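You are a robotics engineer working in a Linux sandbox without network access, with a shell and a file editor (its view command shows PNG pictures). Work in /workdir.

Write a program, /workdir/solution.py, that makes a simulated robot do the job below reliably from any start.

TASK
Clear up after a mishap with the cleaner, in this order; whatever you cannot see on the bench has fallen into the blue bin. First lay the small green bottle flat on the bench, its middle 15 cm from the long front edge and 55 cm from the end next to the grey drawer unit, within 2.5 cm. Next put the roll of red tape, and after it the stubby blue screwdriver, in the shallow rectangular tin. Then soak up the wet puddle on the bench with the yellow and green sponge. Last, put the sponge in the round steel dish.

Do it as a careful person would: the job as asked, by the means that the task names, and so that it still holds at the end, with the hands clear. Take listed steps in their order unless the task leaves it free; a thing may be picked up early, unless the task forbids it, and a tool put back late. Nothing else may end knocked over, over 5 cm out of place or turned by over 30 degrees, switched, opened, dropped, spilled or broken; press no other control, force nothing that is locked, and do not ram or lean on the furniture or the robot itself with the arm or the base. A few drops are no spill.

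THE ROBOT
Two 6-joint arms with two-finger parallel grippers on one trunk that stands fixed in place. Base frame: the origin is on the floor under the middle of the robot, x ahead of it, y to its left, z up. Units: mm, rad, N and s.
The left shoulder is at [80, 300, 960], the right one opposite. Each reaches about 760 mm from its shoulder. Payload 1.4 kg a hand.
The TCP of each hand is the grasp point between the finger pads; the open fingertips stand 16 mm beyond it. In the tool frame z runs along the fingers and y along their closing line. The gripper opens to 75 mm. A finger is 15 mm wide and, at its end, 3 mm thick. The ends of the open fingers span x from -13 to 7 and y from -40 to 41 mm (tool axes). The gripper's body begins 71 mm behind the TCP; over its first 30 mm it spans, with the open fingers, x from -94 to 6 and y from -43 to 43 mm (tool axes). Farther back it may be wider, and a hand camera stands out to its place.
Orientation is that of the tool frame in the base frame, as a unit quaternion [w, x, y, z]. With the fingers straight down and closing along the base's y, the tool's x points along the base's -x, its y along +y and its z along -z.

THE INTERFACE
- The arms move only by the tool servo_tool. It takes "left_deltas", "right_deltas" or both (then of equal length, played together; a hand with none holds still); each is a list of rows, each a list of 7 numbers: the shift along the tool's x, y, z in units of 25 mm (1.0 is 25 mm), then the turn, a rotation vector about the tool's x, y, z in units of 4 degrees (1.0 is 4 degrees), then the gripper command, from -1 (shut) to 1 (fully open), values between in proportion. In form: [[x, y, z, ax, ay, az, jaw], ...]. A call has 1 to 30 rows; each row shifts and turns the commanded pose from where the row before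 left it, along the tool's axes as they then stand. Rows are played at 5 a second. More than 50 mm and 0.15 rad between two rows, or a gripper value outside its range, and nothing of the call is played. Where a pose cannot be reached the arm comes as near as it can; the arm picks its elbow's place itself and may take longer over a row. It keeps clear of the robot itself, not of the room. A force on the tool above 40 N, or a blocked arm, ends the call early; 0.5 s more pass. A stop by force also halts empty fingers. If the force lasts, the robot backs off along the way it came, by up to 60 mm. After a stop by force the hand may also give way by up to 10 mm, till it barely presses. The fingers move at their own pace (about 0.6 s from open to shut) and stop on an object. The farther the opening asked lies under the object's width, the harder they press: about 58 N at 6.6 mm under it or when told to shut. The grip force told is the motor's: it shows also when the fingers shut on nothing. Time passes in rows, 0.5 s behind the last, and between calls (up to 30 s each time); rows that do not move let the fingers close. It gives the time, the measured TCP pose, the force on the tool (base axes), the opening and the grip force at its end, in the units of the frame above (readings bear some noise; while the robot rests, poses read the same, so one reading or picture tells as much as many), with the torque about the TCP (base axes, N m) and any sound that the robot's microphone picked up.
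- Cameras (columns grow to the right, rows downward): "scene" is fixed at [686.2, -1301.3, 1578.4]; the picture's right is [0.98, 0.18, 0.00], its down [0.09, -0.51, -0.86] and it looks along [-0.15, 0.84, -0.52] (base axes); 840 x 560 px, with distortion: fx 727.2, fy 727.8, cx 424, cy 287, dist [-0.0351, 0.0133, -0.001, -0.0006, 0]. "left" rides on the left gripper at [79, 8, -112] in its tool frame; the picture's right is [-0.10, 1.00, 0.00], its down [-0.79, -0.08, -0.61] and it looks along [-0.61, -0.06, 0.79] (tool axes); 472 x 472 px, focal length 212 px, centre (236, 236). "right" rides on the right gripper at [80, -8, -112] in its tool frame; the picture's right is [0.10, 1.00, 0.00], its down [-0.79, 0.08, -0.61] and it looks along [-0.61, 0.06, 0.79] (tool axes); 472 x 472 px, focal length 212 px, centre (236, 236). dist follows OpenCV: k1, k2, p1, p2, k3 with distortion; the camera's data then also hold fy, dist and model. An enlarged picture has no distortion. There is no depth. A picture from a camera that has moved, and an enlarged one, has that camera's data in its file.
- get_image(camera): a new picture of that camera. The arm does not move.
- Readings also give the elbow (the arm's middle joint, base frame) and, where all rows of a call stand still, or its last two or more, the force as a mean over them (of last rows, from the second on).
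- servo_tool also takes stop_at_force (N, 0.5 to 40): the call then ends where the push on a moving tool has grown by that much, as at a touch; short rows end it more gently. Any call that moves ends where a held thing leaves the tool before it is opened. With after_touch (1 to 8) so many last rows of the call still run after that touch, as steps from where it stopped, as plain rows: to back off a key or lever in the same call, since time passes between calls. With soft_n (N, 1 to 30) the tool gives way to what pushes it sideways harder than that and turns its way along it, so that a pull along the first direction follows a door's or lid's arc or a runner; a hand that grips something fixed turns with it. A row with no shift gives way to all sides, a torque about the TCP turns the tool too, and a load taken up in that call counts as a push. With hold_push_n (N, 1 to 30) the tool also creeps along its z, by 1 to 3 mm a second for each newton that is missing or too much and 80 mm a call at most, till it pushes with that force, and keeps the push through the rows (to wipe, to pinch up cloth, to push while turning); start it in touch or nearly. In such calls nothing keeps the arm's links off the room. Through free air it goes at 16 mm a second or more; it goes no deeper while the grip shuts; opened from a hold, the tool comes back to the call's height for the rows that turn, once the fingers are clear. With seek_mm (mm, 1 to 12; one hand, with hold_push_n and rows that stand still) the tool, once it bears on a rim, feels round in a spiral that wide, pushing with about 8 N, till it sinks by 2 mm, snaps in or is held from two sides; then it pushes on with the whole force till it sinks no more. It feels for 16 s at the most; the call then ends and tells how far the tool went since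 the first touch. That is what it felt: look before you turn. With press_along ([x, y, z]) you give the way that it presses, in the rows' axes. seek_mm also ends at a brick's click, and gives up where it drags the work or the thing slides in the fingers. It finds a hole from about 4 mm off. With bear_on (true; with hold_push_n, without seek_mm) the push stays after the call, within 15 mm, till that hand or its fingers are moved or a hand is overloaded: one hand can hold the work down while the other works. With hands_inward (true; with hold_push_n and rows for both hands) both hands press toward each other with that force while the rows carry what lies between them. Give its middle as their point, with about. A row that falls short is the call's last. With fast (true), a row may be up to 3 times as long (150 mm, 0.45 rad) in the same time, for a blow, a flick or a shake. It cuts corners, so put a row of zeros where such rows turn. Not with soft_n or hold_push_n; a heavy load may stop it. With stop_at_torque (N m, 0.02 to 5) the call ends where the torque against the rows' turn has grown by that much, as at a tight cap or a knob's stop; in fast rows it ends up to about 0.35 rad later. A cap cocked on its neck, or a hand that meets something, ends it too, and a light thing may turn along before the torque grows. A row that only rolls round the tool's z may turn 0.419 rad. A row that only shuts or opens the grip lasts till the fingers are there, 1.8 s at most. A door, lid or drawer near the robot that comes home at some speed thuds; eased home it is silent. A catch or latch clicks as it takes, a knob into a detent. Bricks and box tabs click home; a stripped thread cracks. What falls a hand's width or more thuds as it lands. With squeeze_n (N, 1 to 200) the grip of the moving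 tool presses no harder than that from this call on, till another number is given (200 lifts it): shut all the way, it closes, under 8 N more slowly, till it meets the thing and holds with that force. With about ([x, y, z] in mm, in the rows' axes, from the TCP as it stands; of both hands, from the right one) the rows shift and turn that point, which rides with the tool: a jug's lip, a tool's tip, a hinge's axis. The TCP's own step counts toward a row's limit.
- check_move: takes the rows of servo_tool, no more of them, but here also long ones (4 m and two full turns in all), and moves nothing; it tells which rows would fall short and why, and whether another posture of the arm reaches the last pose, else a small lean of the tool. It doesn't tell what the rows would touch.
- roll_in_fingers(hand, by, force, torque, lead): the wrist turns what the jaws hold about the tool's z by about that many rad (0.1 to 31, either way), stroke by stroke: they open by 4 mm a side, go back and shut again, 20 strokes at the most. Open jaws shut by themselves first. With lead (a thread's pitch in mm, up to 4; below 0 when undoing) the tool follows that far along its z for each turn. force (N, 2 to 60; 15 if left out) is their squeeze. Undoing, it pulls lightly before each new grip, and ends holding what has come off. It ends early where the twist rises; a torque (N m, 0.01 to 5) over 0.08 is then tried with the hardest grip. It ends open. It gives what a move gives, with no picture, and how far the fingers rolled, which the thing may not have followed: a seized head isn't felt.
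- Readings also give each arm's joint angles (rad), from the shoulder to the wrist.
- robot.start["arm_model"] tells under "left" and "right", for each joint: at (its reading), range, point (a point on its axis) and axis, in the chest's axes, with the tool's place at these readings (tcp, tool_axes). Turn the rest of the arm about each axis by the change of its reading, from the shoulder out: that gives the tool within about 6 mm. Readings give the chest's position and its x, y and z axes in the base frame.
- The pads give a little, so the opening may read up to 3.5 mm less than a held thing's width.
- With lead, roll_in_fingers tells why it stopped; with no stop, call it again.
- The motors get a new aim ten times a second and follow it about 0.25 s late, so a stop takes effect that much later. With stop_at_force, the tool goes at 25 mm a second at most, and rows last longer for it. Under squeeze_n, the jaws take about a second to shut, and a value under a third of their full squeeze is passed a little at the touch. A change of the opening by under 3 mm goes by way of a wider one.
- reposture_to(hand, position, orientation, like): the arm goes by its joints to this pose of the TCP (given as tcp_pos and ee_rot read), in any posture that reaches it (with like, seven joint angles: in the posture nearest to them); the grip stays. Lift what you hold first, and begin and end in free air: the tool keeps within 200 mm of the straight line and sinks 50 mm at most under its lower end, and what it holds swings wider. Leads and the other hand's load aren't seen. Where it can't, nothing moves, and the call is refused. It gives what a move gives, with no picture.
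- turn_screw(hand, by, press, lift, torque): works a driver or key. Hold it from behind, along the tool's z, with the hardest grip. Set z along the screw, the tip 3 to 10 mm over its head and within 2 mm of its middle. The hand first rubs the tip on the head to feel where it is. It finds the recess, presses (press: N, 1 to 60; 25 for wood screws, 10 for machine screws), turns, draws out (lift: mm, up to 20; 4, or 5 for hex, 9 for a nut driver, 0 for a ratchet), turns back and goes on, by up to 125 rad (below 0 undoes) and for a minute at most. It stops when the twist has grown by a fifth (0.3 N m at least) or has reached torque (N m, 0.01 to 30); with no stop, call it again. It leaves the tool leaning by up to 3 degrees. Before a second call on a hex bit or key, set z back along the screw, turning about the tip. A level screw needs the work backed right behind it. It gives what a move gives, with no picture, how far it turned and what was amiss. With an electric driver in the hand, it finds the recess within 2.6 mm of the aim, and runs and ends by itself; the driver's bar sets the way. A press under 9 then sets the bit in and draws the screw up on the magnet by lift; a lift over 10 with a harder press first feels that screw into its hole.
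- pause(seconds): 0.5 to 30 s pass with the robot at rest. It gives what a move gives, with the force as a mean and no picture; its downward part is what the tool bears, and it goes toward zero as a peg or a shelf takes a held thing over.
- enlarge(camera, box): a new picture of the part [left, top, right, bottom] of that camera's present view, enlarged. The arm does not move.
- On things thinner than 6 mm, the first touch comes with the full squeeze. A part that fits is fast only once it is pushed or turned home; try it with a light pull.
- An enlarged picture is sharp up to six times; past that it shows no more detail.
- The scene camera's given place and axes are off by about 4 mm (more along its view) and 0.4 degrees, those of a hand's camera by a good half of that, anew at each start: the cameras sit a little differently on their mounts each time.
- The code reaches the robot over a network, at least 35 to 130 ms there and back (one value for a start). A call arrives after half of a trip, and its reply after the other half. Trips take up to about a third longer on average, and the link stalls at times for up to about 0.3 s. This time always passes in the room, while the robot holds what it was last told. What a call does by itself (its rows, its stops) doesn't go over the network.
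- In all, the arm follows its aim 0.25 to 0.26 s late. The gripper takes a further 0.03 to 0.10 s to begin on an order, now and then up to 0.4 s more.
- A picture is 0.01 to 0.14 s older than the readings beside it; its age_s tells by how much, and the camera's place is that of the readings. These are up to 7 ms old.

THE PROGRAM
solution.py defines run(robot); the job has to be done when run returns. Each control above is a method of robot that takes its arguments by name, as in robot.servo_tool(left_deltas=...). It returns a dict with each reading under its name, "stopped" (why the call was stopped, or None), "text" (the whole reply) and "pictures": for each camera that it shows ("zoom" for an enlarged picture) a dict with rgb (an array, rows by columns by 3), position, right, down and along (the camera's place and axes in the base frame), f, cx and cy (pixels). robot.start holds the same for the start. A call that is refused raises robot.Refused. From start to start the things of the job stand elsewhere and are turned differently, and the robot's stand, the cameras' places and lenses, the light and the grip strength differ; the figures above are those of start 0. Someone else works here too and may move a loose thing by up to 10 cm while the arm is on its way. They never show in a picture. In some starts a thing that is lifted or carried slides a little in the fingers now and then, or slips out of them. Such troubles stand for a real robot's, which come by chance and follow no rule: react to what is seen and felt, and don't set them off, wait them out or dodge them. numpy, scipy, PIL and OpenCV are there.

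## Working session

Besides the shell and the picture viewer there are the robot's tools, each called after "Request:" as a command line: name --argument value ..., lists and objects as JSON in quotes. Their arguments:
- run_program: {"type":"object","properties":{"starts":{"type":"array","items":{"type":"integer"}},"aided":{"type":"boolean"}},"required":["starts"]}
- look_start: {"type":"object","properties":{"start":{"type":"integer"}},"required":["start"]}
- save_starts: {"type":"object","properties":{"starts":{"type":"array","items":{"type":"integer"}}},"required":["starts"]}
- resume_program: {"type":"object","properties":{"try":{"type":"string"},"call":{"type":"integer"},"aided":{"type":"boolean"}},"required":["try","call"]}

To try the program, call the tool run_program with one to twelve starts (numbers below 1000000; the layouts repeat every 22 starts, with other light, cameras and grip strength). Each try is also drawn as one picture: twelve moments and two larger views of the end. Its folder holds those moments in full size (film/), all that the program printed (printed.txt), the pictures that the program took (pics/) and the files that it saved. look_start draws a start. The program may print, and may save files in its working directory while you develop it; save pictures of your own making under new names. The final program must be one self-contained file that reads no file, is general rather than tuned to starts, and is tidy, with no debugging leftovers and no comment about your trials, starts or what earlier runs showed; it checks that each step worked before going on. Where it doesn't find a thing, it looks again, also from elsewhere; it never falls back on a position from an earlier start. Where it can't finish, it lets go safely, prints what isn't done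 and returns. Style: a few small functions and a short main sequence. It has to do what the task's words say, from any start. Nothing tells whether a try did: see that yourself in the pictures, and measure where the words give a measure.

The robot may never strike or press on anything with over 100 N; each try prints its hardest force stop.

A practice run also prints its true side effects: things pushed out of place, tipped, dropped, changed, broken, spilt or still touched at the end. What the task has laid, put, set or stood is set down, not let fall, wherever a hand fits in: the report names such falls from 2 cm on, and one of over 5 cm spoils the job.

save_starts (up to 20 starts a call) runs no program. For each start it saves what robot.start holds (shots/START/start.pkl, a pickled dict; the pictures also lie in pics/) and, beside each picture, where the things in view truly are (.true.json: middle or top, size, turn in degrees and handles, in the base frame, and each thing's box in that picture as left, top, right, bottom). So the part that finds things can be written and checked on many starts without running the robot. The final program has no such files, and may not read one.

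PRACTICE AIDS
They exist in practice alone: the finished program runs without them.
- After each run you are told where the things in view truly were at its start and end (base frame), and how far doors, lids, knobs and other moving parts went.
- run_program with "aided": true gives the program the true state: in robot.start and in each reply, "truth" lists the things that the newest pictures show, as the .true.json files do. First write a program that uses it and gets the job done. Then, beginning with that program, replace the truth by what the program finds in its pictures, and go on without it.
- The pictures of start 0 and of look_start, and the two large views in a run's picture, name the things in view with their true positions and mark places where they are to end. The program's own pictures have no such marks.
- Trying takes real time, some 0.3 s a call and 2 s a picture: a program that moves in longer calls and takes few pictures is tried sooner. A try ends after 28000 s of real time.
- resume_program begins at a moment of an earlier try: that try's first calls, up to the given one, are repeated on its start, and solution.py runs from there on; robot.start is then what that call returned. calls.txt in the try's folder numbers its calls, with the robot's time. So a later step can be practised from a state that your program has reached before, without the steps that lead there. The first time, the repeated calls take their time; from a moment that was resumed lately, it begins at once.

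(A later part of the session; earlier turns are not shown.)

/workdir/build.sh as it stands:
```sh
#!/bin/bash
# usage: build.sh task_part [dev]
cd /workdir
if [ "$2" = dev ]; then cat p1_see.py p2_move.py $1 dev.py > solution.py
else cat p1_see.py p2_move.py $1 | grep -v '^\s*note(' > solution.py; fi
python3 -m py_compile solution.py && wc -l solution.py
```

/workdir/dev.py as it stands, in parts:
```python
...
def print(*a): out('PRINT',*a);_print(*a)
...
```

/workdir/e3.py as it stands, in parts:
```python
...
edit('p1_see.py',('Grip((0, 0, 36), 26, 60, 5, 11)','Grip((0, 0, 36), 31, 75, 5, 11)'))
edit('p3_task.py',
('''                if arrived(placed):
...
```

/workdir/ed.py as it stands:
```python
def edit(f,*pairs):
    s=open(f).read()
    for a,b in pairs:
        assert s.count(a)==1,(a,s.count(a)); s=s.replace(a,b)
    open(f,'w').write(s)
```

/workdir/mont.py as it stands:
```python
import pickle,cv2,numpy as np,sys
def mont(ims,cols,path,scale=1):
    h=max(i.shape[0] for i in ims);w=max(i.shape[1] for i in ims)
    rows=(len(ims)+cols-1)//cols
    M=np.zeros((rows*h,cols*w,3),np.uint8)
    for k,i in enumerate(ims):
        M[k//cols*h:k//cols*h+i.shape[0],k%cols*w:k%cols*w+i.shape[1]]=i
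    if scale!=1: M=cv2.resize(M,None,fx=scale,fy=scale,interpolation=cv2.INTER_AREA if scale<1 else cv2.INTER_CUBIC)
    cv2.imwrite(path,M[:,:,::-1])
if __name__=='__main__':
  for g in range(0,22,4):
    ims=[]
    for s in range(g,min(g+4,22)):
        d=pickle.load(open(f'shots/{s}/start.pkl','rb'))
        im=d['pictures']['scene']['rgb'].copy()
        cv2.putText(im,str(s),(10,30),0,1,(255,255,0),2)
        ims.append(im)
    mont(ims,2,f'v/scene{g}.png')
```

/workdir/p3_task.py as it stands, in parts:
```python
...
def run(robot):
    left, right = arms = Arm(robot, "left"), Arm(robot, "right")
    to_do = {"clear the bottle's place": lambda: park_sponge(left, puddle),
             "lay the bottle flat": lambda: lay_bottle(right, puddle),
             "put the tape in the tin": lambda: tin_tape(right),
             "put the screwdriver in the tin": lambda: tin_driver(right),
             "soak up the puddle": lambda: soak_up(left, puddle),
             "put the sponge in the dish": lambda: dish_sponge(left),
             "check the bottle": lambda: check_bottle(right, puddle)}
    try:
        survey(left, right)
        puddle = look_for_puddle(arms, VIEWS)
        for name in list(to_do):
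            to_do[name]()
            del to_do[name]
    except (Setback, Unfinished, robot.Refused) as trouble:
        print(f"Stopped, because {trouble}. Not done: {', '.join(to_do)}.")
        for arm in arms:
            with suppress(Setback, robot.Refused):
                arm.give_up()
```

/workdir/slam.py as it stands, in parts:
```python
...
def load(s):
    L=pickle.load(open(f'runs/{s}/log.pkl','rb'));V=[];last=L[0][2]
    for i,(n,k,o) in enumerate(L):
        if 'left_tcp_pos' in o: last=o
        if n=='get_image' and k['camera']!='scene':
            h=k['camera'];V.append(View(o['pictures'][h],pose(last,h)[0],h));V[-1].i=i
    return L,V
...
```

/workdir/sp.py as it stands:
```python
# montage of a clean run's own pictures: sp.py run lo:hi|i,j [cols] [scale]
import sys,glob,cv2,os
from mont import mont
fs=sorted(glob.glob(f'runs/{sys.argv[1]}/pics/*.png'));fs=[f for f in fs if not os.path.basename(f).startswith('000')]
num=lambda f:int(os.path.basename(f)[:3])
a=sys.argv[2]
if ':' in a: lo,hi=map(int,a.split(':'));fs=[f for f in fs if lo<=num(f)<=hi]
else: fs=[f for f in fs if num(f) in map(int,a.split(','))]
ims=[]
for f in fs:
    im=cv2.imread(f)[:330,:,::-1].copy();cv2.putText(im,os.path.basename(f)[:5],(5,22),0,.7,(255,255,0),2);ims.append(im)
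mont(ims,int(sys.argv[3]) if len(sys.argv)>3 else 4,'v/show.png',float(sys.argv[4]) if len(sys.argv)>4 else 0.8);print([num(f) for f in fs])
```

```bash
cd /workdir && export OMP_NUM_THREADS=1 OPENBLAS_NUM_THREADS=1; cat > trk.py <<'EOF'
# when did a thing truly move: trk.py run name
import pickle,sys,numpy as np
L=pickle.load(open(f'runs/{sys.argv[1]}/log.pkl','rb'))
for name in sys.argv[2:]:
    last=None;print(name)
    for i,(n,k,o) in enumerate(L):
        for t in o.get('truth') or []:
            if name in t['name']:
                c=np.array(t['centre'])
                if c[2]<800 and (last is None or np.linalg.norm(c-last)>2.5): print('  ',i,c,t.get('yaw'),t.get('tilt'));last=c
EOF
python3 trk.py 021_start16 "cleaner bottle" "cleaner tin"; grep -n "bottle\|PRINT\|tape\|dab" runs/021_start16/dev.txt | cut -c1-190
```

```text
cleaner bottle
   0 [ 484. -279.  786.] -166.0 90
   71 [529. -19. 799.] 109.0 90
   72 [529. -18. 784.] 108.0 90
   73 [526. -11. 782.] 108.0 90
   74 [525.  -6. 781.] 108.0 91
cleaner tin
   0 [ 566. -542.  776.] 159.0 0
   107 [ 564. -536.  776.] 157.0 0
   108 [ 562. -533.  776.] 156.0 0
   111 [ 562. -523.  776.] 153.0 0
   146 [ 559. -521.  776.] 153.0 0
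52: 46 spot bottle 0.85  [ 489. -280.] 105 err [ 5. -1.] 1 z786 tilt 90  FOUND form 0 rival 0.00
54: 46 spot tape 0.87  [ 547. -219.] 0 err [ 6. -1.] 0 z773 tilt 0  FOUND form 0 rival 0.00
56: 46 PLAN bottle 7.2 (5, 0, 22) 0 25 [ 489. -280.  764.  105.    3.] [538. -16. 760.  20.   0.] 
60: 49 confirm bottle 0.59  [ 483. -275.] 104 err [-1.  4.] -0 z786 tilt 90  seen 0.88
67: 55 confirm bottle 0.46  [ 482. -271.] 105 err [-2.  8.] 1 z786 tilt 90  seen 0.80
76: 63 PLACE bottle 2.3 (5, 0, 22) 0 25  [538. -16. 760.  20.   0.] 
91: 77 spot bottle 0.52  [529.  -5.] 19 err [4. 1.] 1 z781 tilt 91  FOUND form 0 rival 0.00
95: 79 spot tape 0.87  [ 547. -219.] 0 err [ 6. -1.] 0 z773 tilt 0  FOUND form 0 rival 0.00
98: 79 PLAN tape 12.9 (0, 24, 9.5) 0 20 [ 547. -219.  764.   60.    0.] [ 548. -523.  764.  338.    0.] loc [ 28. -11.] 180
102: 82 confirm tape 0.90  [ 546. -219.] 0 err [ 5. -1.] 0 z773 tilt 0  seen 1.00
106: 85 confirm tape 0.85  [ 545. -219.] 0 err [ 4. -1.] 0 z773 tilt 0  seen 0.93
115: 92 PLACE tape 9.0 (0, 24, 9.5) 0 20  [ 550. -525.  764.  340.    0.] loc [ 28. -11.] 180
140:115 spot tape 0.72  [ 548. -512.] 338 err [ 7. -4.] -0 z773 tilt 0  FOUND form 0 rival 0.00
142:115 PLAN tape 14.4 (0, 24, 9.5) 180 30 [ 548. -512.  764.  588.   -6.] [ 550. -505.  764.  212.    0.] loc [ 28. -12.] 60
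146:118 confirm tape 0.84  [ 547. -511.] 338 err [ 6. -3.] -0 z773 tilt 0  seen 1.00
149:120 confirm tape 0.72  [ 548. -511.] 338 err [ 7. -3.] -0 z773 tilt 0  seen 0.99
159:128 PLACE tape 6.7 (0, 24, 9.5) 180 30  [ 549. -504.  764.  212.    0.] loc [ 28. -12.] 60
186:153 spot tape 0.74  [ 548. -502.] 214 err [ 7. -4.] -0 z773 tilt 0  FOUND form 0 rival 0.00
237:193 spot tape 0.67  [ 548. -503.] 214 err [ 8. -4.] -0 z773 tilt 0  FOUND form 0 rival 0.00
268:217 dab [473.2  46.7 760.  190.    0. ] room 9 145 of 318 least depth 5
272:220 dab [444.7  87.3 760.  190.    0. ] room 55 123 of 173 least depth 5
277:224 dab [446.3  78.5 760.  190.    0. ] room 47 31 of 50 least depth 5
281:227 dab [433.8  97.6 760.  190.    0. ] room 68 13 of 19 least depth 5
286:231 dab [461.9  41.6 760.  190.    0. ] room 8 5 of 6 least depth 5
290:234 dab [476.2  47.2 760.  190.    0. ] room 9 1 of 1 least depth 5
329:266 spot bottle 0.55  [529.  -5.] 19 err [4. 1.] 1 z781 tilt 91  FOUND form 0 rival 0.00
```

```bash
cd /workdir && sed -n '56,92p' runs/021_start16/dev.txt | cut -c1-170; cat > t37.py <<'EOF'
# bottle: true offset from goal just before the jaws open, and at the end
import pickle,sys,glob,numpy as np
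for f in sorted(glob.glob('runs/01[3-9]*/log.pkl')+glob.glob('runs/02*/log.pkl')):
    L=pickle.load(open(f,'rb'));B=None;tr=[]
    for i,(n,k,o) in enumerate(L):
        for t in o.get('truth') or []:
            if t['name']=='steel bin' and B is None: B=np.array(t['centre'])
            if t['name']=='cleaner bottle' and B is not None: tr.append((i,np.array(t['centre'])-B-[10,210,-20],o.get('right_opening'),t['yaw']))
    on=[x for x in tr if np.linalg.norm(x[1][:2])<60 and x[1][2]<30]
    held=[x for x in on if x[2] is not None and x[2]<50]
    if held: print(f[5:-8],'held',held[-1][1],'end',on[-1][1],'%.0f'%np.linalg.norm(on[-1][1][:2]),'yaw',on[-1][3])
EOF
python3 t37.py
```

```text
 46 PLAN bottle 7.2 (5, 0, 22) 0 25 [ 489. -280.  764.  105.    3.] [538. -16. 760.  20.   0.] 
 47 jaws r [ 529. -232.  942.] [  9.   2. -13.] d [0. 0. 0.] F [ 3. -0.  2.] o 61.8 sp 5
 48 move r [ 486. -279.  902.] [104.  23.   4.] d [-3. -2.  2.] F [-2.  1. -1.] o 61.8 sp -1
 49 look r [ 1.2 -1.9 -1.2 -0.8  0.3  0.3] 67 0
 49 confirm bottle 0.59  [ 483. -275.] 104 err [-1.  4.] -0 z786 tilt 90  seen 0.88
 50 move r [ 482. -272.  833.] [103.  24.   9.] d [-3.  1. -1.] F [-2. -1.  0.] o 61.8 sp 14
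 51 trim r [ 490. -274.  837.] [103.  24.   8.] d [ 5. -1.  2.] F [-1. -1.  0.] o 61.8 sp 14
 52 trim r [ 483. -272.  831.] [103.  24.   9.] d [-2.  1. -3.] F [ 4. -1. -0.] o 61.8 sp 14
 53 trim r [ 488. -274.  836.] [103.  24.   8.] d [ 3. -1.  2.] F [ 4. -0. -1.] o 61.8 sp 14
 54 trim r [ 483. -272.  833.] [103.  24.   9.] d [-3.  1. -1.] F [ 4. -1.  2.] o 61.8 sp 15
 55 look r [ 1.2 -1.9 -1.  -0.8  0.3  0.4] 29 0
 55 confirm bottle 0.46  [ 482. -271.] 105 err [-2.  8.] 1 z786 tilt 90  seen 0.80
 56 move r [ 485. -271.  818.] [104.  23.   9.] d [ 1. -1.  3.] F [2. 0. 2.] o 61.8 sp 24
 57 trim r [ 481. -270.  811.] [104.  23.  10.] d [-2.  0. -3.] F [-3.  0.  2.] o 61.8 sp 24
 58 trim r [ 484. -271.  813.] [104.  23.   9.] d [ 1. -0. -2.] F [-3. -0. -2.] o 61.8 sp 25
 59 move r [ 483. -271.  793.] [104.  24.   9.] d [ 1. -0.  4.] F [3. 0. 0.] o 61.8 sp 35
 60 trim r [ 482. -269.  789.] [105.  23.   9.] d [ 0.  1. -1.] F [-0. -0.  1.] o 61.8 sp 38
 61 jaws r [ 481. -270.  788.] [105.  23.  10.] d [0. 0. 0.] F [-3. -0.  1.] o 42.8 sp 38
 62 move r [ 482. -268.  819.] [105.  23.  10.] d [ 0.  1. -4.] F [ 3. -1. -4.] o 42.8 sp 21
 63 move r [ 482. -271.  902.] [106.  24.   4.] d [ 1. -1.  2.] F [ 7. -0.  0.] o 42.8 sp 2
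 63 PLACE bottle 2.3 (5, 0, 22) 0 25  [538. -16. 760.  20.   0.] 
 64 move r [536. -20. 896.] [ 21.  10. -23.] d [-5. -5. -4.] F [-13.  -9.  -3.] o 42.8 sp 5
 65 look r [ 2.3 -1.9 -4.3 -0.9 -0.2  0. ] 591 120
 66 move r [543. -14. 849.] [ 20.   9. -24.] d [2. 1. 3.] F [2. 0. 2.] o 42.8 sp 9
 67 trim r [541. -16. 844.] [ 20.   8. -23.] d [-1. -1. -2.] F [0. 0. 0.] o 42.8 sp 9
 68 look r [ 2.6 -1.8 -4.8 -0.9 -0.2  0.1] 411 120
 69 move r [540. -16. 830.] [ 20.   8. -23.] d [-2. -1. -0.] F [-2. -3. -0.] o 42.8 sp 12
 70 move r [544. -13. 804.] [ 20.   9. -24.] d [3. 2. 4.] F [-2. -1.  0.] o 42.8 sp 17
 71 trim r [541. -15. 799.] [ 20.   9. -23.] d [ 0.  0. -2.] F [-2. -1. -0.] o 42.8 sp 19
 72 move r [542. -15. 784.] [ 20.   9. -23.] d [ 0. -0.  1.] F [-2. -1.  1.] o 42.8 sp 21
 73 jaws r [542. -15. 784.] [ 20.   8. -23.] d [0. 0. 0.] F [0. 0. 1.] o 61.7 sp 21
 74 move r [545. -14. 820.] [ 20.   9. -24.] d [3. 2. 1.] F [ 8.  5. -1.] o 61.7 sp 15
 75 move r [541. -15. 898.] [ 20.  10. -25.] d [-1.  0. -2.] F [-2. -3. -4.] o 61.7 sp 4
 76 move r [482. -51. 940.] [ 31.   8. -13.] d [ 1. -1.  0.] F [ 3.  3. -0.] o 61.7 sp 3
 77 look r [ 1.1 -1.1 -3.3 -1.2 -0.2  0.2] 757 120
 77 spot bottle 0.52  [529.  -5.] 19 err [4. 1.] 1 z781 tilt 91  FOUND form 0 rival 0.00
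 77 PLAN screwdriver 36.1 (2, 0, 16.5) 180 35 [ 464. -165.  764.  270.   18.] [ 597. -571.  764.  148.  -12.] loc [-35.  15.] 350
013_start0 held [-5.  6.  0.] end [-5.  6.  0.] 8 yaw 95.0
013_start16 held [-3.  5.  0.] end [-3.  5.  0.] 6 yaw 114.0
013_start22 held [-5.  2.  0.] end [-5.  2.  0.] 5 yaw 105.0
013_start7 held [-3.  0.  0.] end [-3.  0.  0.] 3 yaw 105.0
013_start9 held [-1.  2. -1.] end [-1.  2. -1.] 2 yaw 105.0
014_start38 held [-7. 14.  0.] end [-7. 14.  0.] 16 yaw 115.0
014_start44 held [ 0. -4.  0.] end [ 0. -4.  0.] 4 yaw 106.0
014_start47 held [-3.  1.  0.] end [-3.  1.  0.] 3 yaw 100.0
014_start49 held [7. 8. 0.] end [7. 8. 0.] 11 yaw 111.0
014_start54 held [-1.  8.  0.] end [-1.  8.  0.] 8 yaw 109.0
014_start66 held [-6.  4.  0.] end [-6.  4.  0.] 7 yaw 94.0
015_start38 held [6. 3. 0.] end [6. 3. 0.] 7 yaw 104.0
015_start52 held [ 6. -6. -1.] end [ 6. -6. -1.] 8 yaw 100.0
015_start56 held [  6. -11.   0.] end [  6. -11.   0.] 13 yaw 95.0
015_start57 held [  9. -12.   0.] end [  9. -12.   0.] 15 yaw 95.0
015_start88 held [  6. -12.   0.] end [  6. -12.   0.] 13 yaw 100.0
016_start1 held [ 5.  3. -1.] end [ 5.  3. -1.] 6 yaw 105.0
016_start14 held [-2. 14.  0.] end [-2. 14.  0.] 14 yaw 110.0
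016_start15 held [ 1. -2.  0.] end [ 1. -2.  0.] 2 yaw 100.0
016_start2 held [ 2. -2.  0.] end [ 2. -2.  0.] 3 yaw 100.0
016_start4 held [4. 4. 0.] end [4. 4. 0.] 6 yaw 105.0
016_start50 held [  5. -11.   0.] end [  5. -11.   0.] 12 yaw 100.0
017_start17 held [ 4.  9. -1.] end [ 4.  9. -1.] 10 yaw 100.0
017_start18 held [ 6. -2.  0.] end [ 6. -2.  0.] 6 yaw 105.0
017_start19 held [ 8. -4.  0.] end [ 8. -4.  0.] 9 yaw 95.0
017_start20 held [ 6. -1.  0.] end [ 6. -1.  0.] 6 yaw 105.0
017_start21 held [4. 2. 0.] end [4. 2. 0.] 4 yaw 105.0
017_start29 held [1. 3. 0.] end [1. 3. 0.] 3 yaw 95.0
017_start55 held [ 0. 13. -1.] end [ 0. 13. -1.] 13 yaw 106.0
018_start23 held [ 6. -1. -1.] end [ 6. -1. -1.] 6 yaw 104.0
018_start25 held [12. -4.  0.] end [12. -4.  0.] 13 yaw 96.0
018_start26 held [10. -1.  0.] end [10. -1.  0.] 10 yaw 100.0
018_start28 held [ 9. -5.  0.] end [ 9. -5.  0.] 10 yaw 100.0
018_start32 held [ 1. -4. -1.] end [ 1. -4. -1.] 4 yaw 104.0
018_start34 held [ 5. -5.  0.] end [ 5. -5.  0.] 7 yaw 95.0
019_start23 held [ 5.  0. -1.] end [ 5.  0. -1.] 5 yaw 105.0
019_start32 held [ 6. -3.  0.] end [ 6. -3.  0.] 7 yaw 100.0
019_start37 held [0. 5. 0.] end [0. 5. 0.] 5 yaw 100.0
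019_start39 held [ 4. -7.  0.] end [ 4. -7.  0.] 8 yaw 95.0
019_start40 held [ 5. -6.  0.] end [ 5. -6.  0.] 8 yaw 93.0
019_start42 held [ 7. -4.  0.] end [ 7. -4.  0.] 8 yaw -75.0
019_start43 held [ 5. -3. -1.] end [ 5. -3. -1.] 6 yaw -77.0
021_start110 held [ 2. -7. -1.] end [ 2. -7. -1.] 7 yaw 95.0
021_start116 held [ 3.  6. -1.] end [ 3.  6. -1.] 7 yaw 101.0
021_start16 held [-5. 14. -1.] end [-5. 14. -1.] 15 yaw 108.0
021_start2 held [ 2. -3.  0.] end [ 2. -3.  0.] 4 yaw 100.0
021_start37 held [ 3. -4.  0.] end [ 3. -4.  0.] 5 yaw 105.0
021_start39 held [ 5. -1.  0.] end [ 5. -1.  0.] 5 yaw 100.0
021_start55 held [0. 3. 0.] end [0. 3. 0.] 3 yaw 106.0
```

```bash
cd /workdir && python3 sp.py 020_start112 50:200 7 0.55; cat t35.py
```

```text
[60, 64, 68, 72, 83, 87, 90, 101, 103, 113, 116, 120, 123, 132, 134, 139, 140, 154, 156, 160, 162, 173, 176, 179, 195, 199]
from off import *
for run in sys.argv[1:]:
    L=pickle.load(open(f'runs/{run}/log.pkl','rb'))
    for i,(n,k,o) in enumerate(L):
        if o.get('stopped') and 'left the tool' in str(o['stopped']):
            print(run,o['text'][:0],o['stopped'][:40])
            for j in range(i-3,i+2):
                n,k,o=L[j]
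                if n!='servo_tool':continue
                h='left' if 'left_deltas' in k else 'right';T=truth(o.get('truth') or []);p=np.array(o[h+'_tcp_pos'])
                c=sorted([(np.linalg.norm(T[t][0]-p),t.name,T[t][0].round(),T[t][1],T[t][2]) for t in (BOTTLE,TAPE,DRIVER,SPONGE) if t in T],key=first)[:1]
                print('  ',j,'t',o['clock'],len(k[h+'_deltas']),p.round(),'o',o[h+'_opening'],'f',o[h+'_finger_force'],c[0][1:] if c else '')
```

View /workdir/v/show.png

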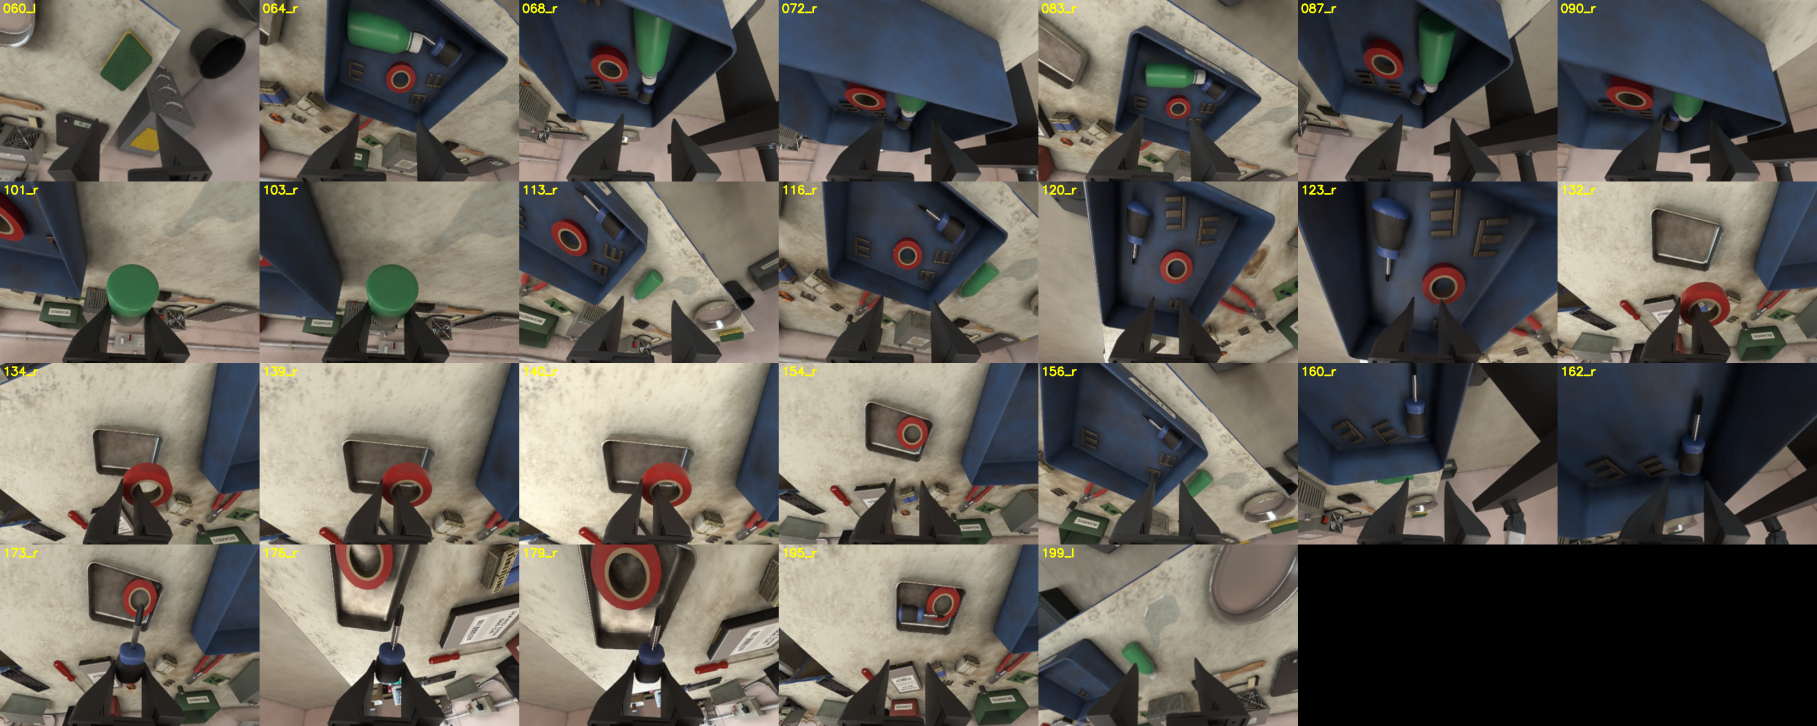

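```bash
cd /workdir && python3 - <<'EOF'
from ed import edit
edit('p3_task.py',("    except (Setback, Unfinished, robot.Refused) as trouble:\n","    except Exception as trouble:\n"))
EOF
./build.sh p3_task.py; diff old/final_020.py solution.py
```

```text
1083 solution.py
964c964
<     return np.vstack([spots_round(TIN.pose, [35 * x], [17 * y], 90 + 90 * x + x * y * np.arange(-10, 41, 10))
---
>     return np.vstack([spots_round(TIN.pose, [35 * x], [15 * y], 90 + 90 * x + x * y * np.arange(-10, 41, 10))
981c981
<     run_errand(Errand(arm, DRIVER, lambda: driver_spots([corner]), TIN, slide=21),
---
>     run_errand(Errand(arm, DRIVER, lambda: driver_spots([corner]), TIN, slide=24),
1079c1079
<     except (Setback, Unfinished, robot.Refused) as trouble:
---
>     except Exception as trouble:
```

Request:
run_program --starts '[227,228,229,230,231,232,233]' --aided false

```text
start 227: the program ran to its end; ended at 438 s after 257 calls; force stops 0; side effects: none; picture: runs/022_start227/film.png
truly, at the start (base frame, mm): cleaner bottle middle [534.0, -229.0, 786.0], turned -166.0 degrees; wide bench top top [650.0, -120.0, 760.0], turned -90.0 degrees; insulating tape middle [591.0, -168.0, 773.0], turned -90.0 degrees; cleaner tin middle [499.0, -388.0, 776.0], turned 41.0 degrees; stubby screwdriver middle [510.0, -140.0, 780.0], turned -90.0 degrees; sponge middle [688.0, 18.0, 776.0]; screw dish middle [619.0, 375.0, 781.0], turned 97.0 degrees; bottle cap middle [521.0, -179.0, 786.0], turned -166.0 degrees; steel bin middle [570.0, -180.0, 802.0], turned -90.0 degrees; core offcut middle [625.0, -261.0, 767.0], turned 8.0 degrees; core offcut middle [564.0, -90.0, 767.0], turned 109.0 degrees; core offcut middle [624.0, -96.0, 767.0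], turned -71.0 degrees; choke core middle [756.0, -347.0, 778.0], turned -125.0 degrees; copper coil middle [752.0, -360.0, 778.0], turned -125.0 degrees; dust brush middle [750.0, 230.0, 768.0], turned -86.0 degrees; copper coil middle [766.0, -339.0, 778.0], turned -125.0 degrees
truly, at the end (base frame, mm): cleaner bottle middle [577.0, 30.0, 782.0], turned 95.0 degrees; wide bench top top [650.0, -120.0, 760.0], turned -90.0 degrees; insulating tape middle [480.0, -414.0, 773.0], turned -92.0 degrees; cleaner tin middle [496.0, -387.0, 776.0], turned 43.0 degrees; stubby screwdriver middle [495.0, -370.0, 788.0], turned -127.0 degrees; sponge middle [620.0, 378.0, 790.0]; screw dish middle [619.0, 375.0, 781.0], turned 97.0 degrees; core offcut middle [625.0, -261.0, 767.0], turned 8.0 degrees; steel bin middle [570.0, -180.0, 802.0], turned -90.0 degrees; scrap scale tare button middle [754.0, 410.0, 779.0], slid to -0.0 (shut 0.0, open 2.0); copper coil middle [752.0, -360.0, 778.0], turned -125.0 degrees; choke core middle [756.0, -347.0, 778.0], turned -125.0 degrees; choke core middle [765.0, -442.0, 778.0], turned -70.0 degrees; copper coil middle [765.0, -429.0, 778.0], turned -70.0 degrees; copper coil middle [773.0, -452.0, 778.0], turned -70.0 degrees; copper coil middle [766.0, -339.0, 778.0], turned -125.0 degrees
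truly, parts that move: scrap scale tare button slides from 0 (shut) to 2 (open) mm: -0 at the start, -0 to -0 on the way, -0 at the end; dead supply fan wheel turns from 0 (shut) to 360 (open) degrees: 0 at the start, 0 to 0 on the way, 0 at the end; supply fan wheel turns from 0 (shut) to 360 (open) degrees: 0 at the start, 0 to 0 on the way, 0 at the end; supply rocker switch turns from -11 (shut) to 11 (open) degrees: -11 at the start, -11 to -11 on the way, -11 at the end
Trying again, because the tape is not where it was.

start 228: the program ran to its end; ended at 444 s after 234 calls; force stops 0; side effects: none; picture: runs/022_start228/film.png
truly, at the start (base frame, mm): cleaner bottle middle [484.0, -229.0, 786.0], turned -166.0 degrees; insulating tape middle [541.0, -168.0, 773.0], turned -90.0 degrees; cleaner tin middle [439.0, -474.0, 776.0], turned 167.0 degrees; stubby screwdriver middle [460.0, -140.0, 780.0], turned -90.0 degrees; sponge middle [613.0, 32.0, 776.0]; screw dish middle [531.0, 366.0, 781.0], turned -162.0 degrees; bottle cap middle [471.0, -179.0, 786.0], turned -166.0 degrees; steel bin middle [520.0, -180.0, 802.0], turned -90.0 degrees; core offcut middle [575.0, -261.0, 767.0], turned 8.0 degrees; core offcut middle [514.0, -90.0, 767.0], turned 109.0 degrees; core offcut middle [574.0, -96.0, 767.0], turned -71.0 degrees; copper coil middle [702.0, -360.0, 778.0], turned -125.0 degrees; dust brush middle [700.0, 230.0, 768.0], turned -86.0 degrees; copper coil middle [716.0, -339.0, 778.0], turned -125.0 degrees; scrap scale tare button middle [704.0, 410.0, 779.0], slid to -0.0 (shut 0.0, open 2.0); steel yoke middle [731.0, -365.0, 778.0], turned -125.0 degrees
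truly, at the end (base frame, mm): cleaner bottle middle [536.0, 33.0, 782.0], turned 105.0 degrees; wide bench top top [600.0, -120.0, 760.0], turned -90.0 degrees; insulating tape middle [479.0, -469.0, 773.0], turned -142.0 degrees; cleaner tin middle [448.0, -474.0, 776.0], turned 167.0 degrees; stubby screwdriver middle [438.0, -477.0, 788.0], turned 17.0 degrees; sponge middle [531.0, 368.0, 790.0]; screw dish middle [531.0, 366.0, 781.0], turned -162.0 degrees; core offcut middle [575.0, -262.0, 767.0], turned 8.0 degrees; steel bin middle [520.0, -180.0, 802.0], turned -90.0 degrees; scrap scale tare button middle [704.0, 410.0, 779.0], slid to -0.0 (shut 0.0, open 2.0); copper coil middle [702.0, -360.0, 778.0], turned -125.0 degrees; choke core middle [706.0, -347.0, 778.0], turned -125.0 degrees; choke core middle [715.0, -442.0, 778.0], turned -70.0 degrees; copper coil middle [715.0, -429.0, 778.0], turned -70.0 degrees; copper coil middle [723.0, -452.0, 778.0], turned -70.0 degrees; copper coil middle [716.0, -339.0, 778.0], turned -125.0 degrees
truly, parts that move: scrap scale tare button slides from 0 (shut) to 2 (open) mm: -0 at the start, -0 to -0 on the way, -0 at the end; dead supply fan wheel turns from 0 (shut) to 360 (open) degrees: 0 at the start, 0 to 0 on the way, 0 at the end; supply fan wheel turns from 0 (shut) to 360 (open) degrees: 0 at the start, 0 to 0 on the way, 0 at the end; supply rocker switch turns from -11 (shut) to 11 (open) degrees: -11 at the start, -11 to -11 on the way, -11 at the end

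start 229: the program ran to its end; ended at 428 s after 230 calls; force stops 0; side effects: none; picture: runs/022_start229/film.png
truly, at the start (base frame, mm): cleaner bottle middle [434.0, -229.0, 786.0], turned -166.0 degrees; insulating tape middle [491.0, -168.0, 773.0], turned -90.0 degrees; cleaner tin middle [480.0, -546.0, 776.0], turned -68.0 degrees; stubby screwdriver middle [410.0, -140.0, 780.0], turned -90.0 degrees; sponge middle [596.0, 52.0, 776.0]; screw dish middle [496.0, 314.0, 781.0], turned -58.0 degrees; bottle cap middle [421.0, -179.0, 786.0], turned -166.0 degrees; steel bin middle [470.0, -180.0, 802.0], turned -90.0 degrees; core offcut middle [525.0, -261.0, 767.0], turned 8.0 degrees; core offcut middle [464.0, -90.0, 767.0], turned 109.0 degrees; core offcut middle [524.0, -96.0, 767.0], turned -71.0 degrees; choke core middle [656.0, -347.0, 778.0], turned -125.0 degrees; copper coil middle [652.0, -360.0, 778.0], turned -125.0 degrees; dust brush middle [650.0, 230.0, 768.0], turned -86.0 degrees; copper coil middle [666.0, -339.0, 778.0], turned -125.0 degrees; steel yoke middle [681.0, -365.0, 778.0], turned -125.0 degrees
truly, at the end (base frame, mm): cleaner bottle middle [484.0, 28.0, 781.0], turned 100.0 degrees; wide bench top top [550.0, -120.0, 760.0], turned -90.0 degrees; insulating tape middle [473.0, -552.0, 773.0], turned -141.0 degrees; cleaner tin middle [473.0, -520.0, 776.0], turned -68.0 degrees; stubby screwdriver middle [481.0, -509.0, 785.0], turned -88.0 degrees; sponge middle [497.0, 314.0, 790.0]; screw dish middle [496.0, 314.0, 781.0], turned -58.0 degrees; core offcut middle [525.0, -261.0, 767.0], turned 9.0 degrees; steel bin middle [470.0, -180.0, 802.0], turned -90.0 degrees; copper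 coil middle [652.0, -360.0, 778.0], turned -125.0 degrees; choke core middle [665.0, -442.0, 778.0], turned -70.0 degrees; choke core middle [656.0, -347.0, 778.0], turned -125.0 degrees; copper coil middle [665.0, -429.0, 778.0], turned -70.0 degrees; copper coil middle [673.0, -452.0, 778.0], turned -70.0 degrees; copper coil middle [666.0, -339.0, 778.0], turned -125.0 degrees; steel yoke middle [681.0, -365.0, 778.0], turned -125.0 degrees
truly, parts that move: scrap scale tare button slides from 0 (shut) to 2 (open) mm: -0 at the start, -0 to -0 on the way, -0 at the end; supply rocker switch turns from -11 (shut) to 11 (open) degrees: -11 at the start, -11 to -11 on the way, -11 at the end; supply fan wheel turns from 0 (shut) to 360 (open) degrees: 0 at the start, 0 to 0 on the way, 0 at the end
Trying again, because something is under the right hand.
Trying again, because something is under the right hand.

start 230: the program ran to its end; ended at 479 s after 264 calls; force stops 0; side effects: none; picture: runs/022_start230/film.png
truly, at the start (base frame, mm): cleaner bottle middle [484.0, -179.0, 786.0], turned -166.0 degrees; wide bench top top [600.0, -70.0, 760.0], turned -90.0 degrees; insulating tape middle [541.0, -118.0, 773.0], turned -90.0 degrees; cleaner tin middle [546.0, -459.0, 776.0], turned -48.0 degrees; stubby screwdriver middle [460.0, -90.0, 780.0], turned -90.0 degrees; sponge middle [641.0, 84.0, 776.0]; screw dish middle [489.0, 352.0, 781.0], turned 47.0 degrees; bottle cap middle [471.0, -129.0, 786.0], turned -166.0 degrees; core offcut middle [575.0, -211.0, 767.0], turned 8.0 degrees; steel bin middle [520.0, -130.0, 802.0], turned -90.0 degrees; core offcut middle [514.0, -40.0, 767.0], turned 109.0 degrees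; copper coil middle [702.0, -310.0, 778.0], turned -125.0 degrees; choke core middle [706.0, -297.0, 778.0], turned -125.0 degrees; dust brush middle [700.0, 280.0, 768.0], turned -86.0 degrees; core offcut middle [574.0, -46.0, 767.0], turned -71.0 degrees; copper coil middle [716.0, -289.0, 778.0], turned -125.0 degrees
truly, at the end (base frame, mm): cleaner bottle middle [535.0, 74.0, 782.0], turned 96.0 degrees; wide bench top top [600.0, -70.0, 760.0], turned -90.0 degrees; insulating tape middle [548.0, -458.0, 773.0], turned -124.0 degrees; cleaner tin middle [538.0, -429.0, 776.0], turned -50.0 degrees; stubby screwdriver middle [535.0, -416.0, 788.0], turned -82.0 degrees; sponge middle [492.0, 352.0, 790.0]; screw dish middle [489.0, 352.0, 781.0], turned 47.0 degrees; core offcut middle [575.0, -211.0, 767.0], turned 8.0 degrees; scrap scale tare button middle [704.0, 460.0, 779.0], slid to -0.0 (shut 0.0, open 2.0); choke core middle [715.0, -392.0, 778.0], turned -70.0 degrees; copper coil middle [715.0, -379.0, 778.0], turned -70.0 degrees; copper coil middle [702.0, -310.0, 778.0], turned -125.0 degrees; steel bin middle [520.0, -130.0, 802.0], turned -90.0 degrees; copper coil middle [723.0, -402.0, 778.0], turned -70.0 degrees; choke core middle [706.0, -297.0, 778.0], turned -125.0 degrees; copper coil middle [716.0, -289.0, 778.0], turned -125.0 degrees
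truly, parts that move: supply rocker switch turns from -11 (shut) to 11 (open) degrees: -11 at the start, -11 to -11 on the way, -11 at the end; dead supply fan wheel turns from 0 (shut) to 360 (open) degrees: 0 at the start, 0 to 0 on the way, 0 at the end; scrap scale tare button slides from 0 (shut) to 2 (open) mm: -0 at the start, -0 to -0 on the way, -0 at the end; supply fan wheel turns from 0 (shut) to 360 (open) degrees: 0 at the start, 0 to 0 on the way, 0 at the end
Trying again, because something is under the right hand.
Trying again, because something is under the right hand.

start 231: the program ran to its end; ended at 297 s after 164 calls; force stops 0; side effects: none; picture: runs/022_start231/film.png
truly, at the start (base frame, mm): cleaner bottle middle [534.0, -229.0, 786.0], turned -166.0 degrees; wide bench top top [650.0, -120.0, 760.0], turned -90.0 degrees; insulating tape middle [591.0, -168.0, 773.0], turned -90.0 degrees; cleaner tin middle [500.0, -438.0, 776.0], turned -141.0 degrees; stubby screwdriver middle [510.0, -140.0, 780.0], turned -90.0 degrees; sponge middle [688.0, 33.0, 776.0]; screw dish middle [581.0, 340.0, 781.0], turned -171.0 degrees; bottle cap middle [521.0, -179.0, 786.0], turned -166.0 degrees; steel bin middle [570.0, -180.0, 802.0], turned -90.0 degrees; core offcut middle [625.0, -261.0, 767.0], turned 8.0 degrees; core offcut middle [564.0, -90.0, 767.0], turned 109.0 degrees; core offcut middle [624.0, -96.0, 767.0], turned -71.0 degrees; choke core middle [756.0, -347.0, 778.0], turned -125.0 degrees; copper coil middle [752.0, -360.0, 778.0], turned -125.0 degrees; dust brush middle [750.0, 230.0, 768.0], turned -86.0 degrees; copper coil middle [766.0, -339.0, 778.0], turned -125.0 degrees
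truly, at the end (base frame, mm): cleaner bottle middle [579.0, 31.0, 782.0], turned 104.0 degrees; wide bench top top [650.0, -120.0, 760.0], turned -90.0 degrees; insulating tape middle [482.0, -469.0, 773.0], turned -168.0 degrees; cleaner tin middle [496.0, -443.0, 776.0], turned -141.0 degrees; stubby screwdriver middle [499.0, -260.0, 800.0], turned -125.0 degrees; sponge middle [525.0, 515.0, 776.0]; screw dish middle [581.0, 340.0, 781.0], turned -171.0 degrees; core offcut middle [564.0, -90.0, 767.0], turned 109.0 degrees; steel bin middle [570.0, -180.0, 802.0], turned -90.0 degrees; core offcut middle [624.0, -96.0, 767.0], turned -71.0 degrees; bottle cap middle [630.0, 44.0, 782.0], turned 104.0 degrees; core offcut middle [625.0, -262.0, 767.0], turned 9.0 degrees; scrap scale tare button middle [754.0, 410.0, 779.0], slid to -0.0 (shut 0.0, open 2.0); thumb screw middle [792.0, 50.0, 849.0], turned -90.0 degrees; dust brush middle [750.0, 230.0, 768.0], turned -86.0 degrees
truly, parts that move: supply rocker switch turns from -11 (shut) to 11 (open) degrees: -11 at the start, -11 to -11 on the way, -11 at the end; scrap scale tare button slides from 0 (shut) to 2 (open) mm: -0 at the start, -0 to -0 on the way, -0 at the end; supply fan wheel turns from 0 (shut) to 360 (open) degrees: 0 at the start, 0 to 0 on the way, 0 at the end
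Trying again, because the right arm was stopped: stopped in row 18 (right hand): the held thing left the tool; the commanded pose is now the measured one.
Stopped, because the screwdriver is nowhere to be seen. Not done: put the screwdriver in the tin, soak up the puddle, put the sponge in the dish, check the bottle.

start 232: the program ran to its end; ended at 449 s after 242 calls; force stops 0; side effects: none; picture: runs/022_start232/film.png
truly, at the start (base frame, mm): cleaner bottle middle [484.0, -229.0, 786.0], turned -166.0 degrees; insulating tape middle [541.0, -168.0, 773.0], turned -90.0 degrees; cleaner tin middle [528.0, -557.0, 776.0], turned -101.0 degrees; stubby screwdriver middle [460.0, -140.0, 780.0], turned -90.0 degrees; sponge middle [629.0, 56.0, 776.0]; screw dish middle [505.0, 322.0, 781.0], turned -115.0 degrees; bottle cap middle [471.0, -179.0, 786.0], turned -166.0 degrees; steel bin middle [520.0, -180.0, 802.0], turned -90.0 degrees; core offcut middle [575.0, -261.0, 767.0], turned 8.0 degrees; core offcut middle [514.0, -90.0, 767.0], turned 109.0 degrees; core offcut middle [574.0, -96.0, 767.0], turned -71.0 degrees; copper coil middle [702.0, -360.0, 778.0], turned -125.0 degrees; dust brush middle [700.0, 230.0, 768.0], turned -86.0 degrees; copper coil middle [716.0, -339.0, 778.0], turned -125.0 degrees; steel yoke middle [731.0, -365.0, 778.0], turned -125.0 degrees; copper coil middle [715.0, -429.0, 778.0], turned -70.0 degrees
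truly, at the end (base frame, mm): cleaner bottle middle [534.0, 22.0, 782.0], turned 95.0 degrees; wide bench top top [600.0, -120.0, 760.0], turned -90.0 degrees; insulating tape middle [515.0, -563.0, 773.0], turned -151.0 degrees; cleaner tin middle [532.0, -536.0, 776.0], turned -102.0 degrees; stubby screwdriver middle [541.0, -523.0, 788.0], turned -134.0 degrees; sponge middle [508.0, 322.0, 790.0]; screw dish middle [505.0, 322.0, 781.0], turned -115.0 degrees; core offcut middle [575.0, -261.0, 767.0], turned 8.0 degrees; steel bin middle [520.0, -180.0, 802.0], turned -90.0 degrees; scrap scale tare button middle [704.0, 410.0, 779.0], slid to -0.0 (shut 0.0, open 2.0); copper coil middle [702.0, -360.0, 778.0], turned -125.0 degrees; choke core middle [715.0, -442.0, 778.0], turned -70.0 degrees; choke core middle [706.0, -347.0, 778.0], turned -125.0 degrees; copper coil middle [715.0, -429.0, 778.0], turned -70.0 degrees; copper coil middle [723.0, -452.0, 778.0], turned -70.0 degrees; copper coil middle [716.0, -339.0, 778.0], turned -125.0 degrees
truly, parts that move: scrap scale tare button slides from 0 (shut) to 2 (open) mm: -0 at the start, -0 to -0 on the way, -0 at the end; supply rocker switch turns from -11 (shut) to 11 (open) degrees: -11 at the start, -11 to -11 on the way, -11 at the end; dead supply fan wheel turns from 0 (shut) to 360 (open) degrees: 0 at the start, 0 to 0 on the way, 0 at the end; supply fan wheel turns from 0 (shut) to 360 (open) degrees: 0 at the start, 0 to 0 on the way, 0 at the end
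Trying again, because something is under the right hand.

start 233: the program ran to its end; ended at 400 s after 214 calls; force stops 0; side effects: none; picture: runs/022_start233/film.png
truly, at the start (base frame, mm): cleaner bottle middle [434.0, -229.0, 786.0], turned -166.0 degrees; insulating tape middle [491.0, -168.0, 773.0], turned -90.0 degrees; cleaner tin middle [423.0, -523.0, 776.0], turned 92.0 degrees; stubby screwdriver middle [410.0, -140.0, 780.0], turned -90.0 degrees; sponge middle [584.0, 48.0, 776.0]; screw dish middle [412.0, 316.0, 781.0], turned 148.0 degrees; bottle cap middle [421.0, -179.0, 786.0], turned -166.0 degrees; steel bin middle [470.0, -180.0, 802.0], turned -90.0 degrees; core offcut middle [525.0, -261.0, 767.0], turned 8.0 degrees; core offcut middle [464.0, -90.0, 767.0], turned 109.0 degrees; core offcut middle [524.0, -96.0, 767.0], turned -71.0 degrees; choke core middle [656.0, -347.0, 778.0], turned -125.0 degrees; copper coil middle [652.0, -360.0, 778.0], turned -125.0 degrees; dust brush middle [650.0, 230.0, 768.0], turned -86.0 degrees; copper coil middle [666.0, -339.0, 778.0], turned -125.0 degrees; steel yoke middle [681.0, -365.0, 778.0], turned -125.0 degrees
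truly, at the end (base frame, mm): cleaner bottle middle [488.0, 18.0, 782.0], turned 94.0 degrees; wide bench top top [550.0, -120.0, 760.0], turned -90.0 degrees; insulating tape middle [418.0, -551.0, 773.0], turned -169.0 degrees; cleaner tin middle [433.0, -523.0, 776.0], turned 85.0 degrees; stubby screwdriver middle [442.0, -510.0, 788.0], turned -125.0 degrees; sponge middle [414.0, 316.0, 790.0]; screw dish middle [412.0, 316.0, 781.0], turned 148.0 degrees; core offcut middle [525.0, -261.0, 767.0], turned 8.0 degrees; scrap scale tare button middle [654.0, 410.0, 779.0], slid to -0.0 (shut 0.0, open 2.0); choke core middle [665.0, -442.0, 778.0], turned -70.0 degrees; copper coil middle [652.0, -360.0, 778.0], turned -125.0 degrees; copper coil middle [665.0, -429.0, 778.0], turned -70.0 degrees; steel bin middle [470.0, -180.0, 802.0], turned -90.0 degrees; choke core middle [656.0, -347.0, 778.0], turned -125.0 degrees; copper coil middle [673.0, -452.0, 778.0], turned -70.0 degrees; copper coil middle [666.0, -339.0, 778.0], turned -125.0 degrees
truly, parts that move: scrap scale tare button slides from 0 (shut) to 2 (open) mm: -0 at the start, -0 to -0 on the way, -0 at the end; supply rocker switch turns from -11 (shut) to 11 (open) degrees: -11 at the start, -11 to -11 on the way, -11 at the end; dead supply fan wheel turns from 0 (shut) to 360 (open) degrees: 0 at the start, 0 to 0 on the way, 0 at the end; supply fan wheel turns from 0 (shut) to 360 (open) degrees: 0 at the start, 0 to 0 on the way, 0 at the end
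Trying again, because something is under the right hand.
```

```bash
cd /workdir && python3 sp.py 022_start231 140:400 5 0.8; tail -45 runs/022_start231/calls.txt | tr '\n' ';'
```

```text
[144, 146, 150, 152, 164, 166, 168, 171, 173, 175, 177, 180, 182, 184, 186, 189, 191, 193, 195]
120 213.5 s get_image;121 218.5 s servo_tool;122 222.8 s servo_tool;123 222.8 s get_image;124 225.3 s servo_tool;125 225.3 s get_image;126 226.8 s servo_tool;127 228.0 s servo_tool;128 229.0 s servo_tool;129 230.8 s servo_tool;130 232.4 s servo_tool;131 234.2 s servo_tool;132 238.5 s servo_tool;133 239.7 s servo_tool;134 241.3 s servo_tool;135 243.9 s servo_tool;136 244.0 s get_image;137 247.3 s servo_tool;138 247.4 s get_image;139 250.7 s servo_tool;140 250.8 s get_image;141 253.6 s servo_tool;142 253.7 s get_image;143 258.4 s servo_tool;144 258.5 s get_image;145 262.2 s servo_tool;146 262.3 s get_image;147 264.7 s servo_tool;148 264.8 s get_image;149 269.1 s servo_tool;150 269.1 s get_image;151 271.6 s servo_tool;152 271.7 s get_image;153 275.8 s servo_tool;154 275.9 s get_image;155 282.3 s servo_tool;156 282.4 s get_image;157 285.7 s servo_tool;158 285.8 s get_image;159 289.7 s servo_tool;160 289.8 s get_image;161 293.1 s servo_tool;162 293.2 s get_image;163 297.4 s servo_tool;164 297.4 s get_image;
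```

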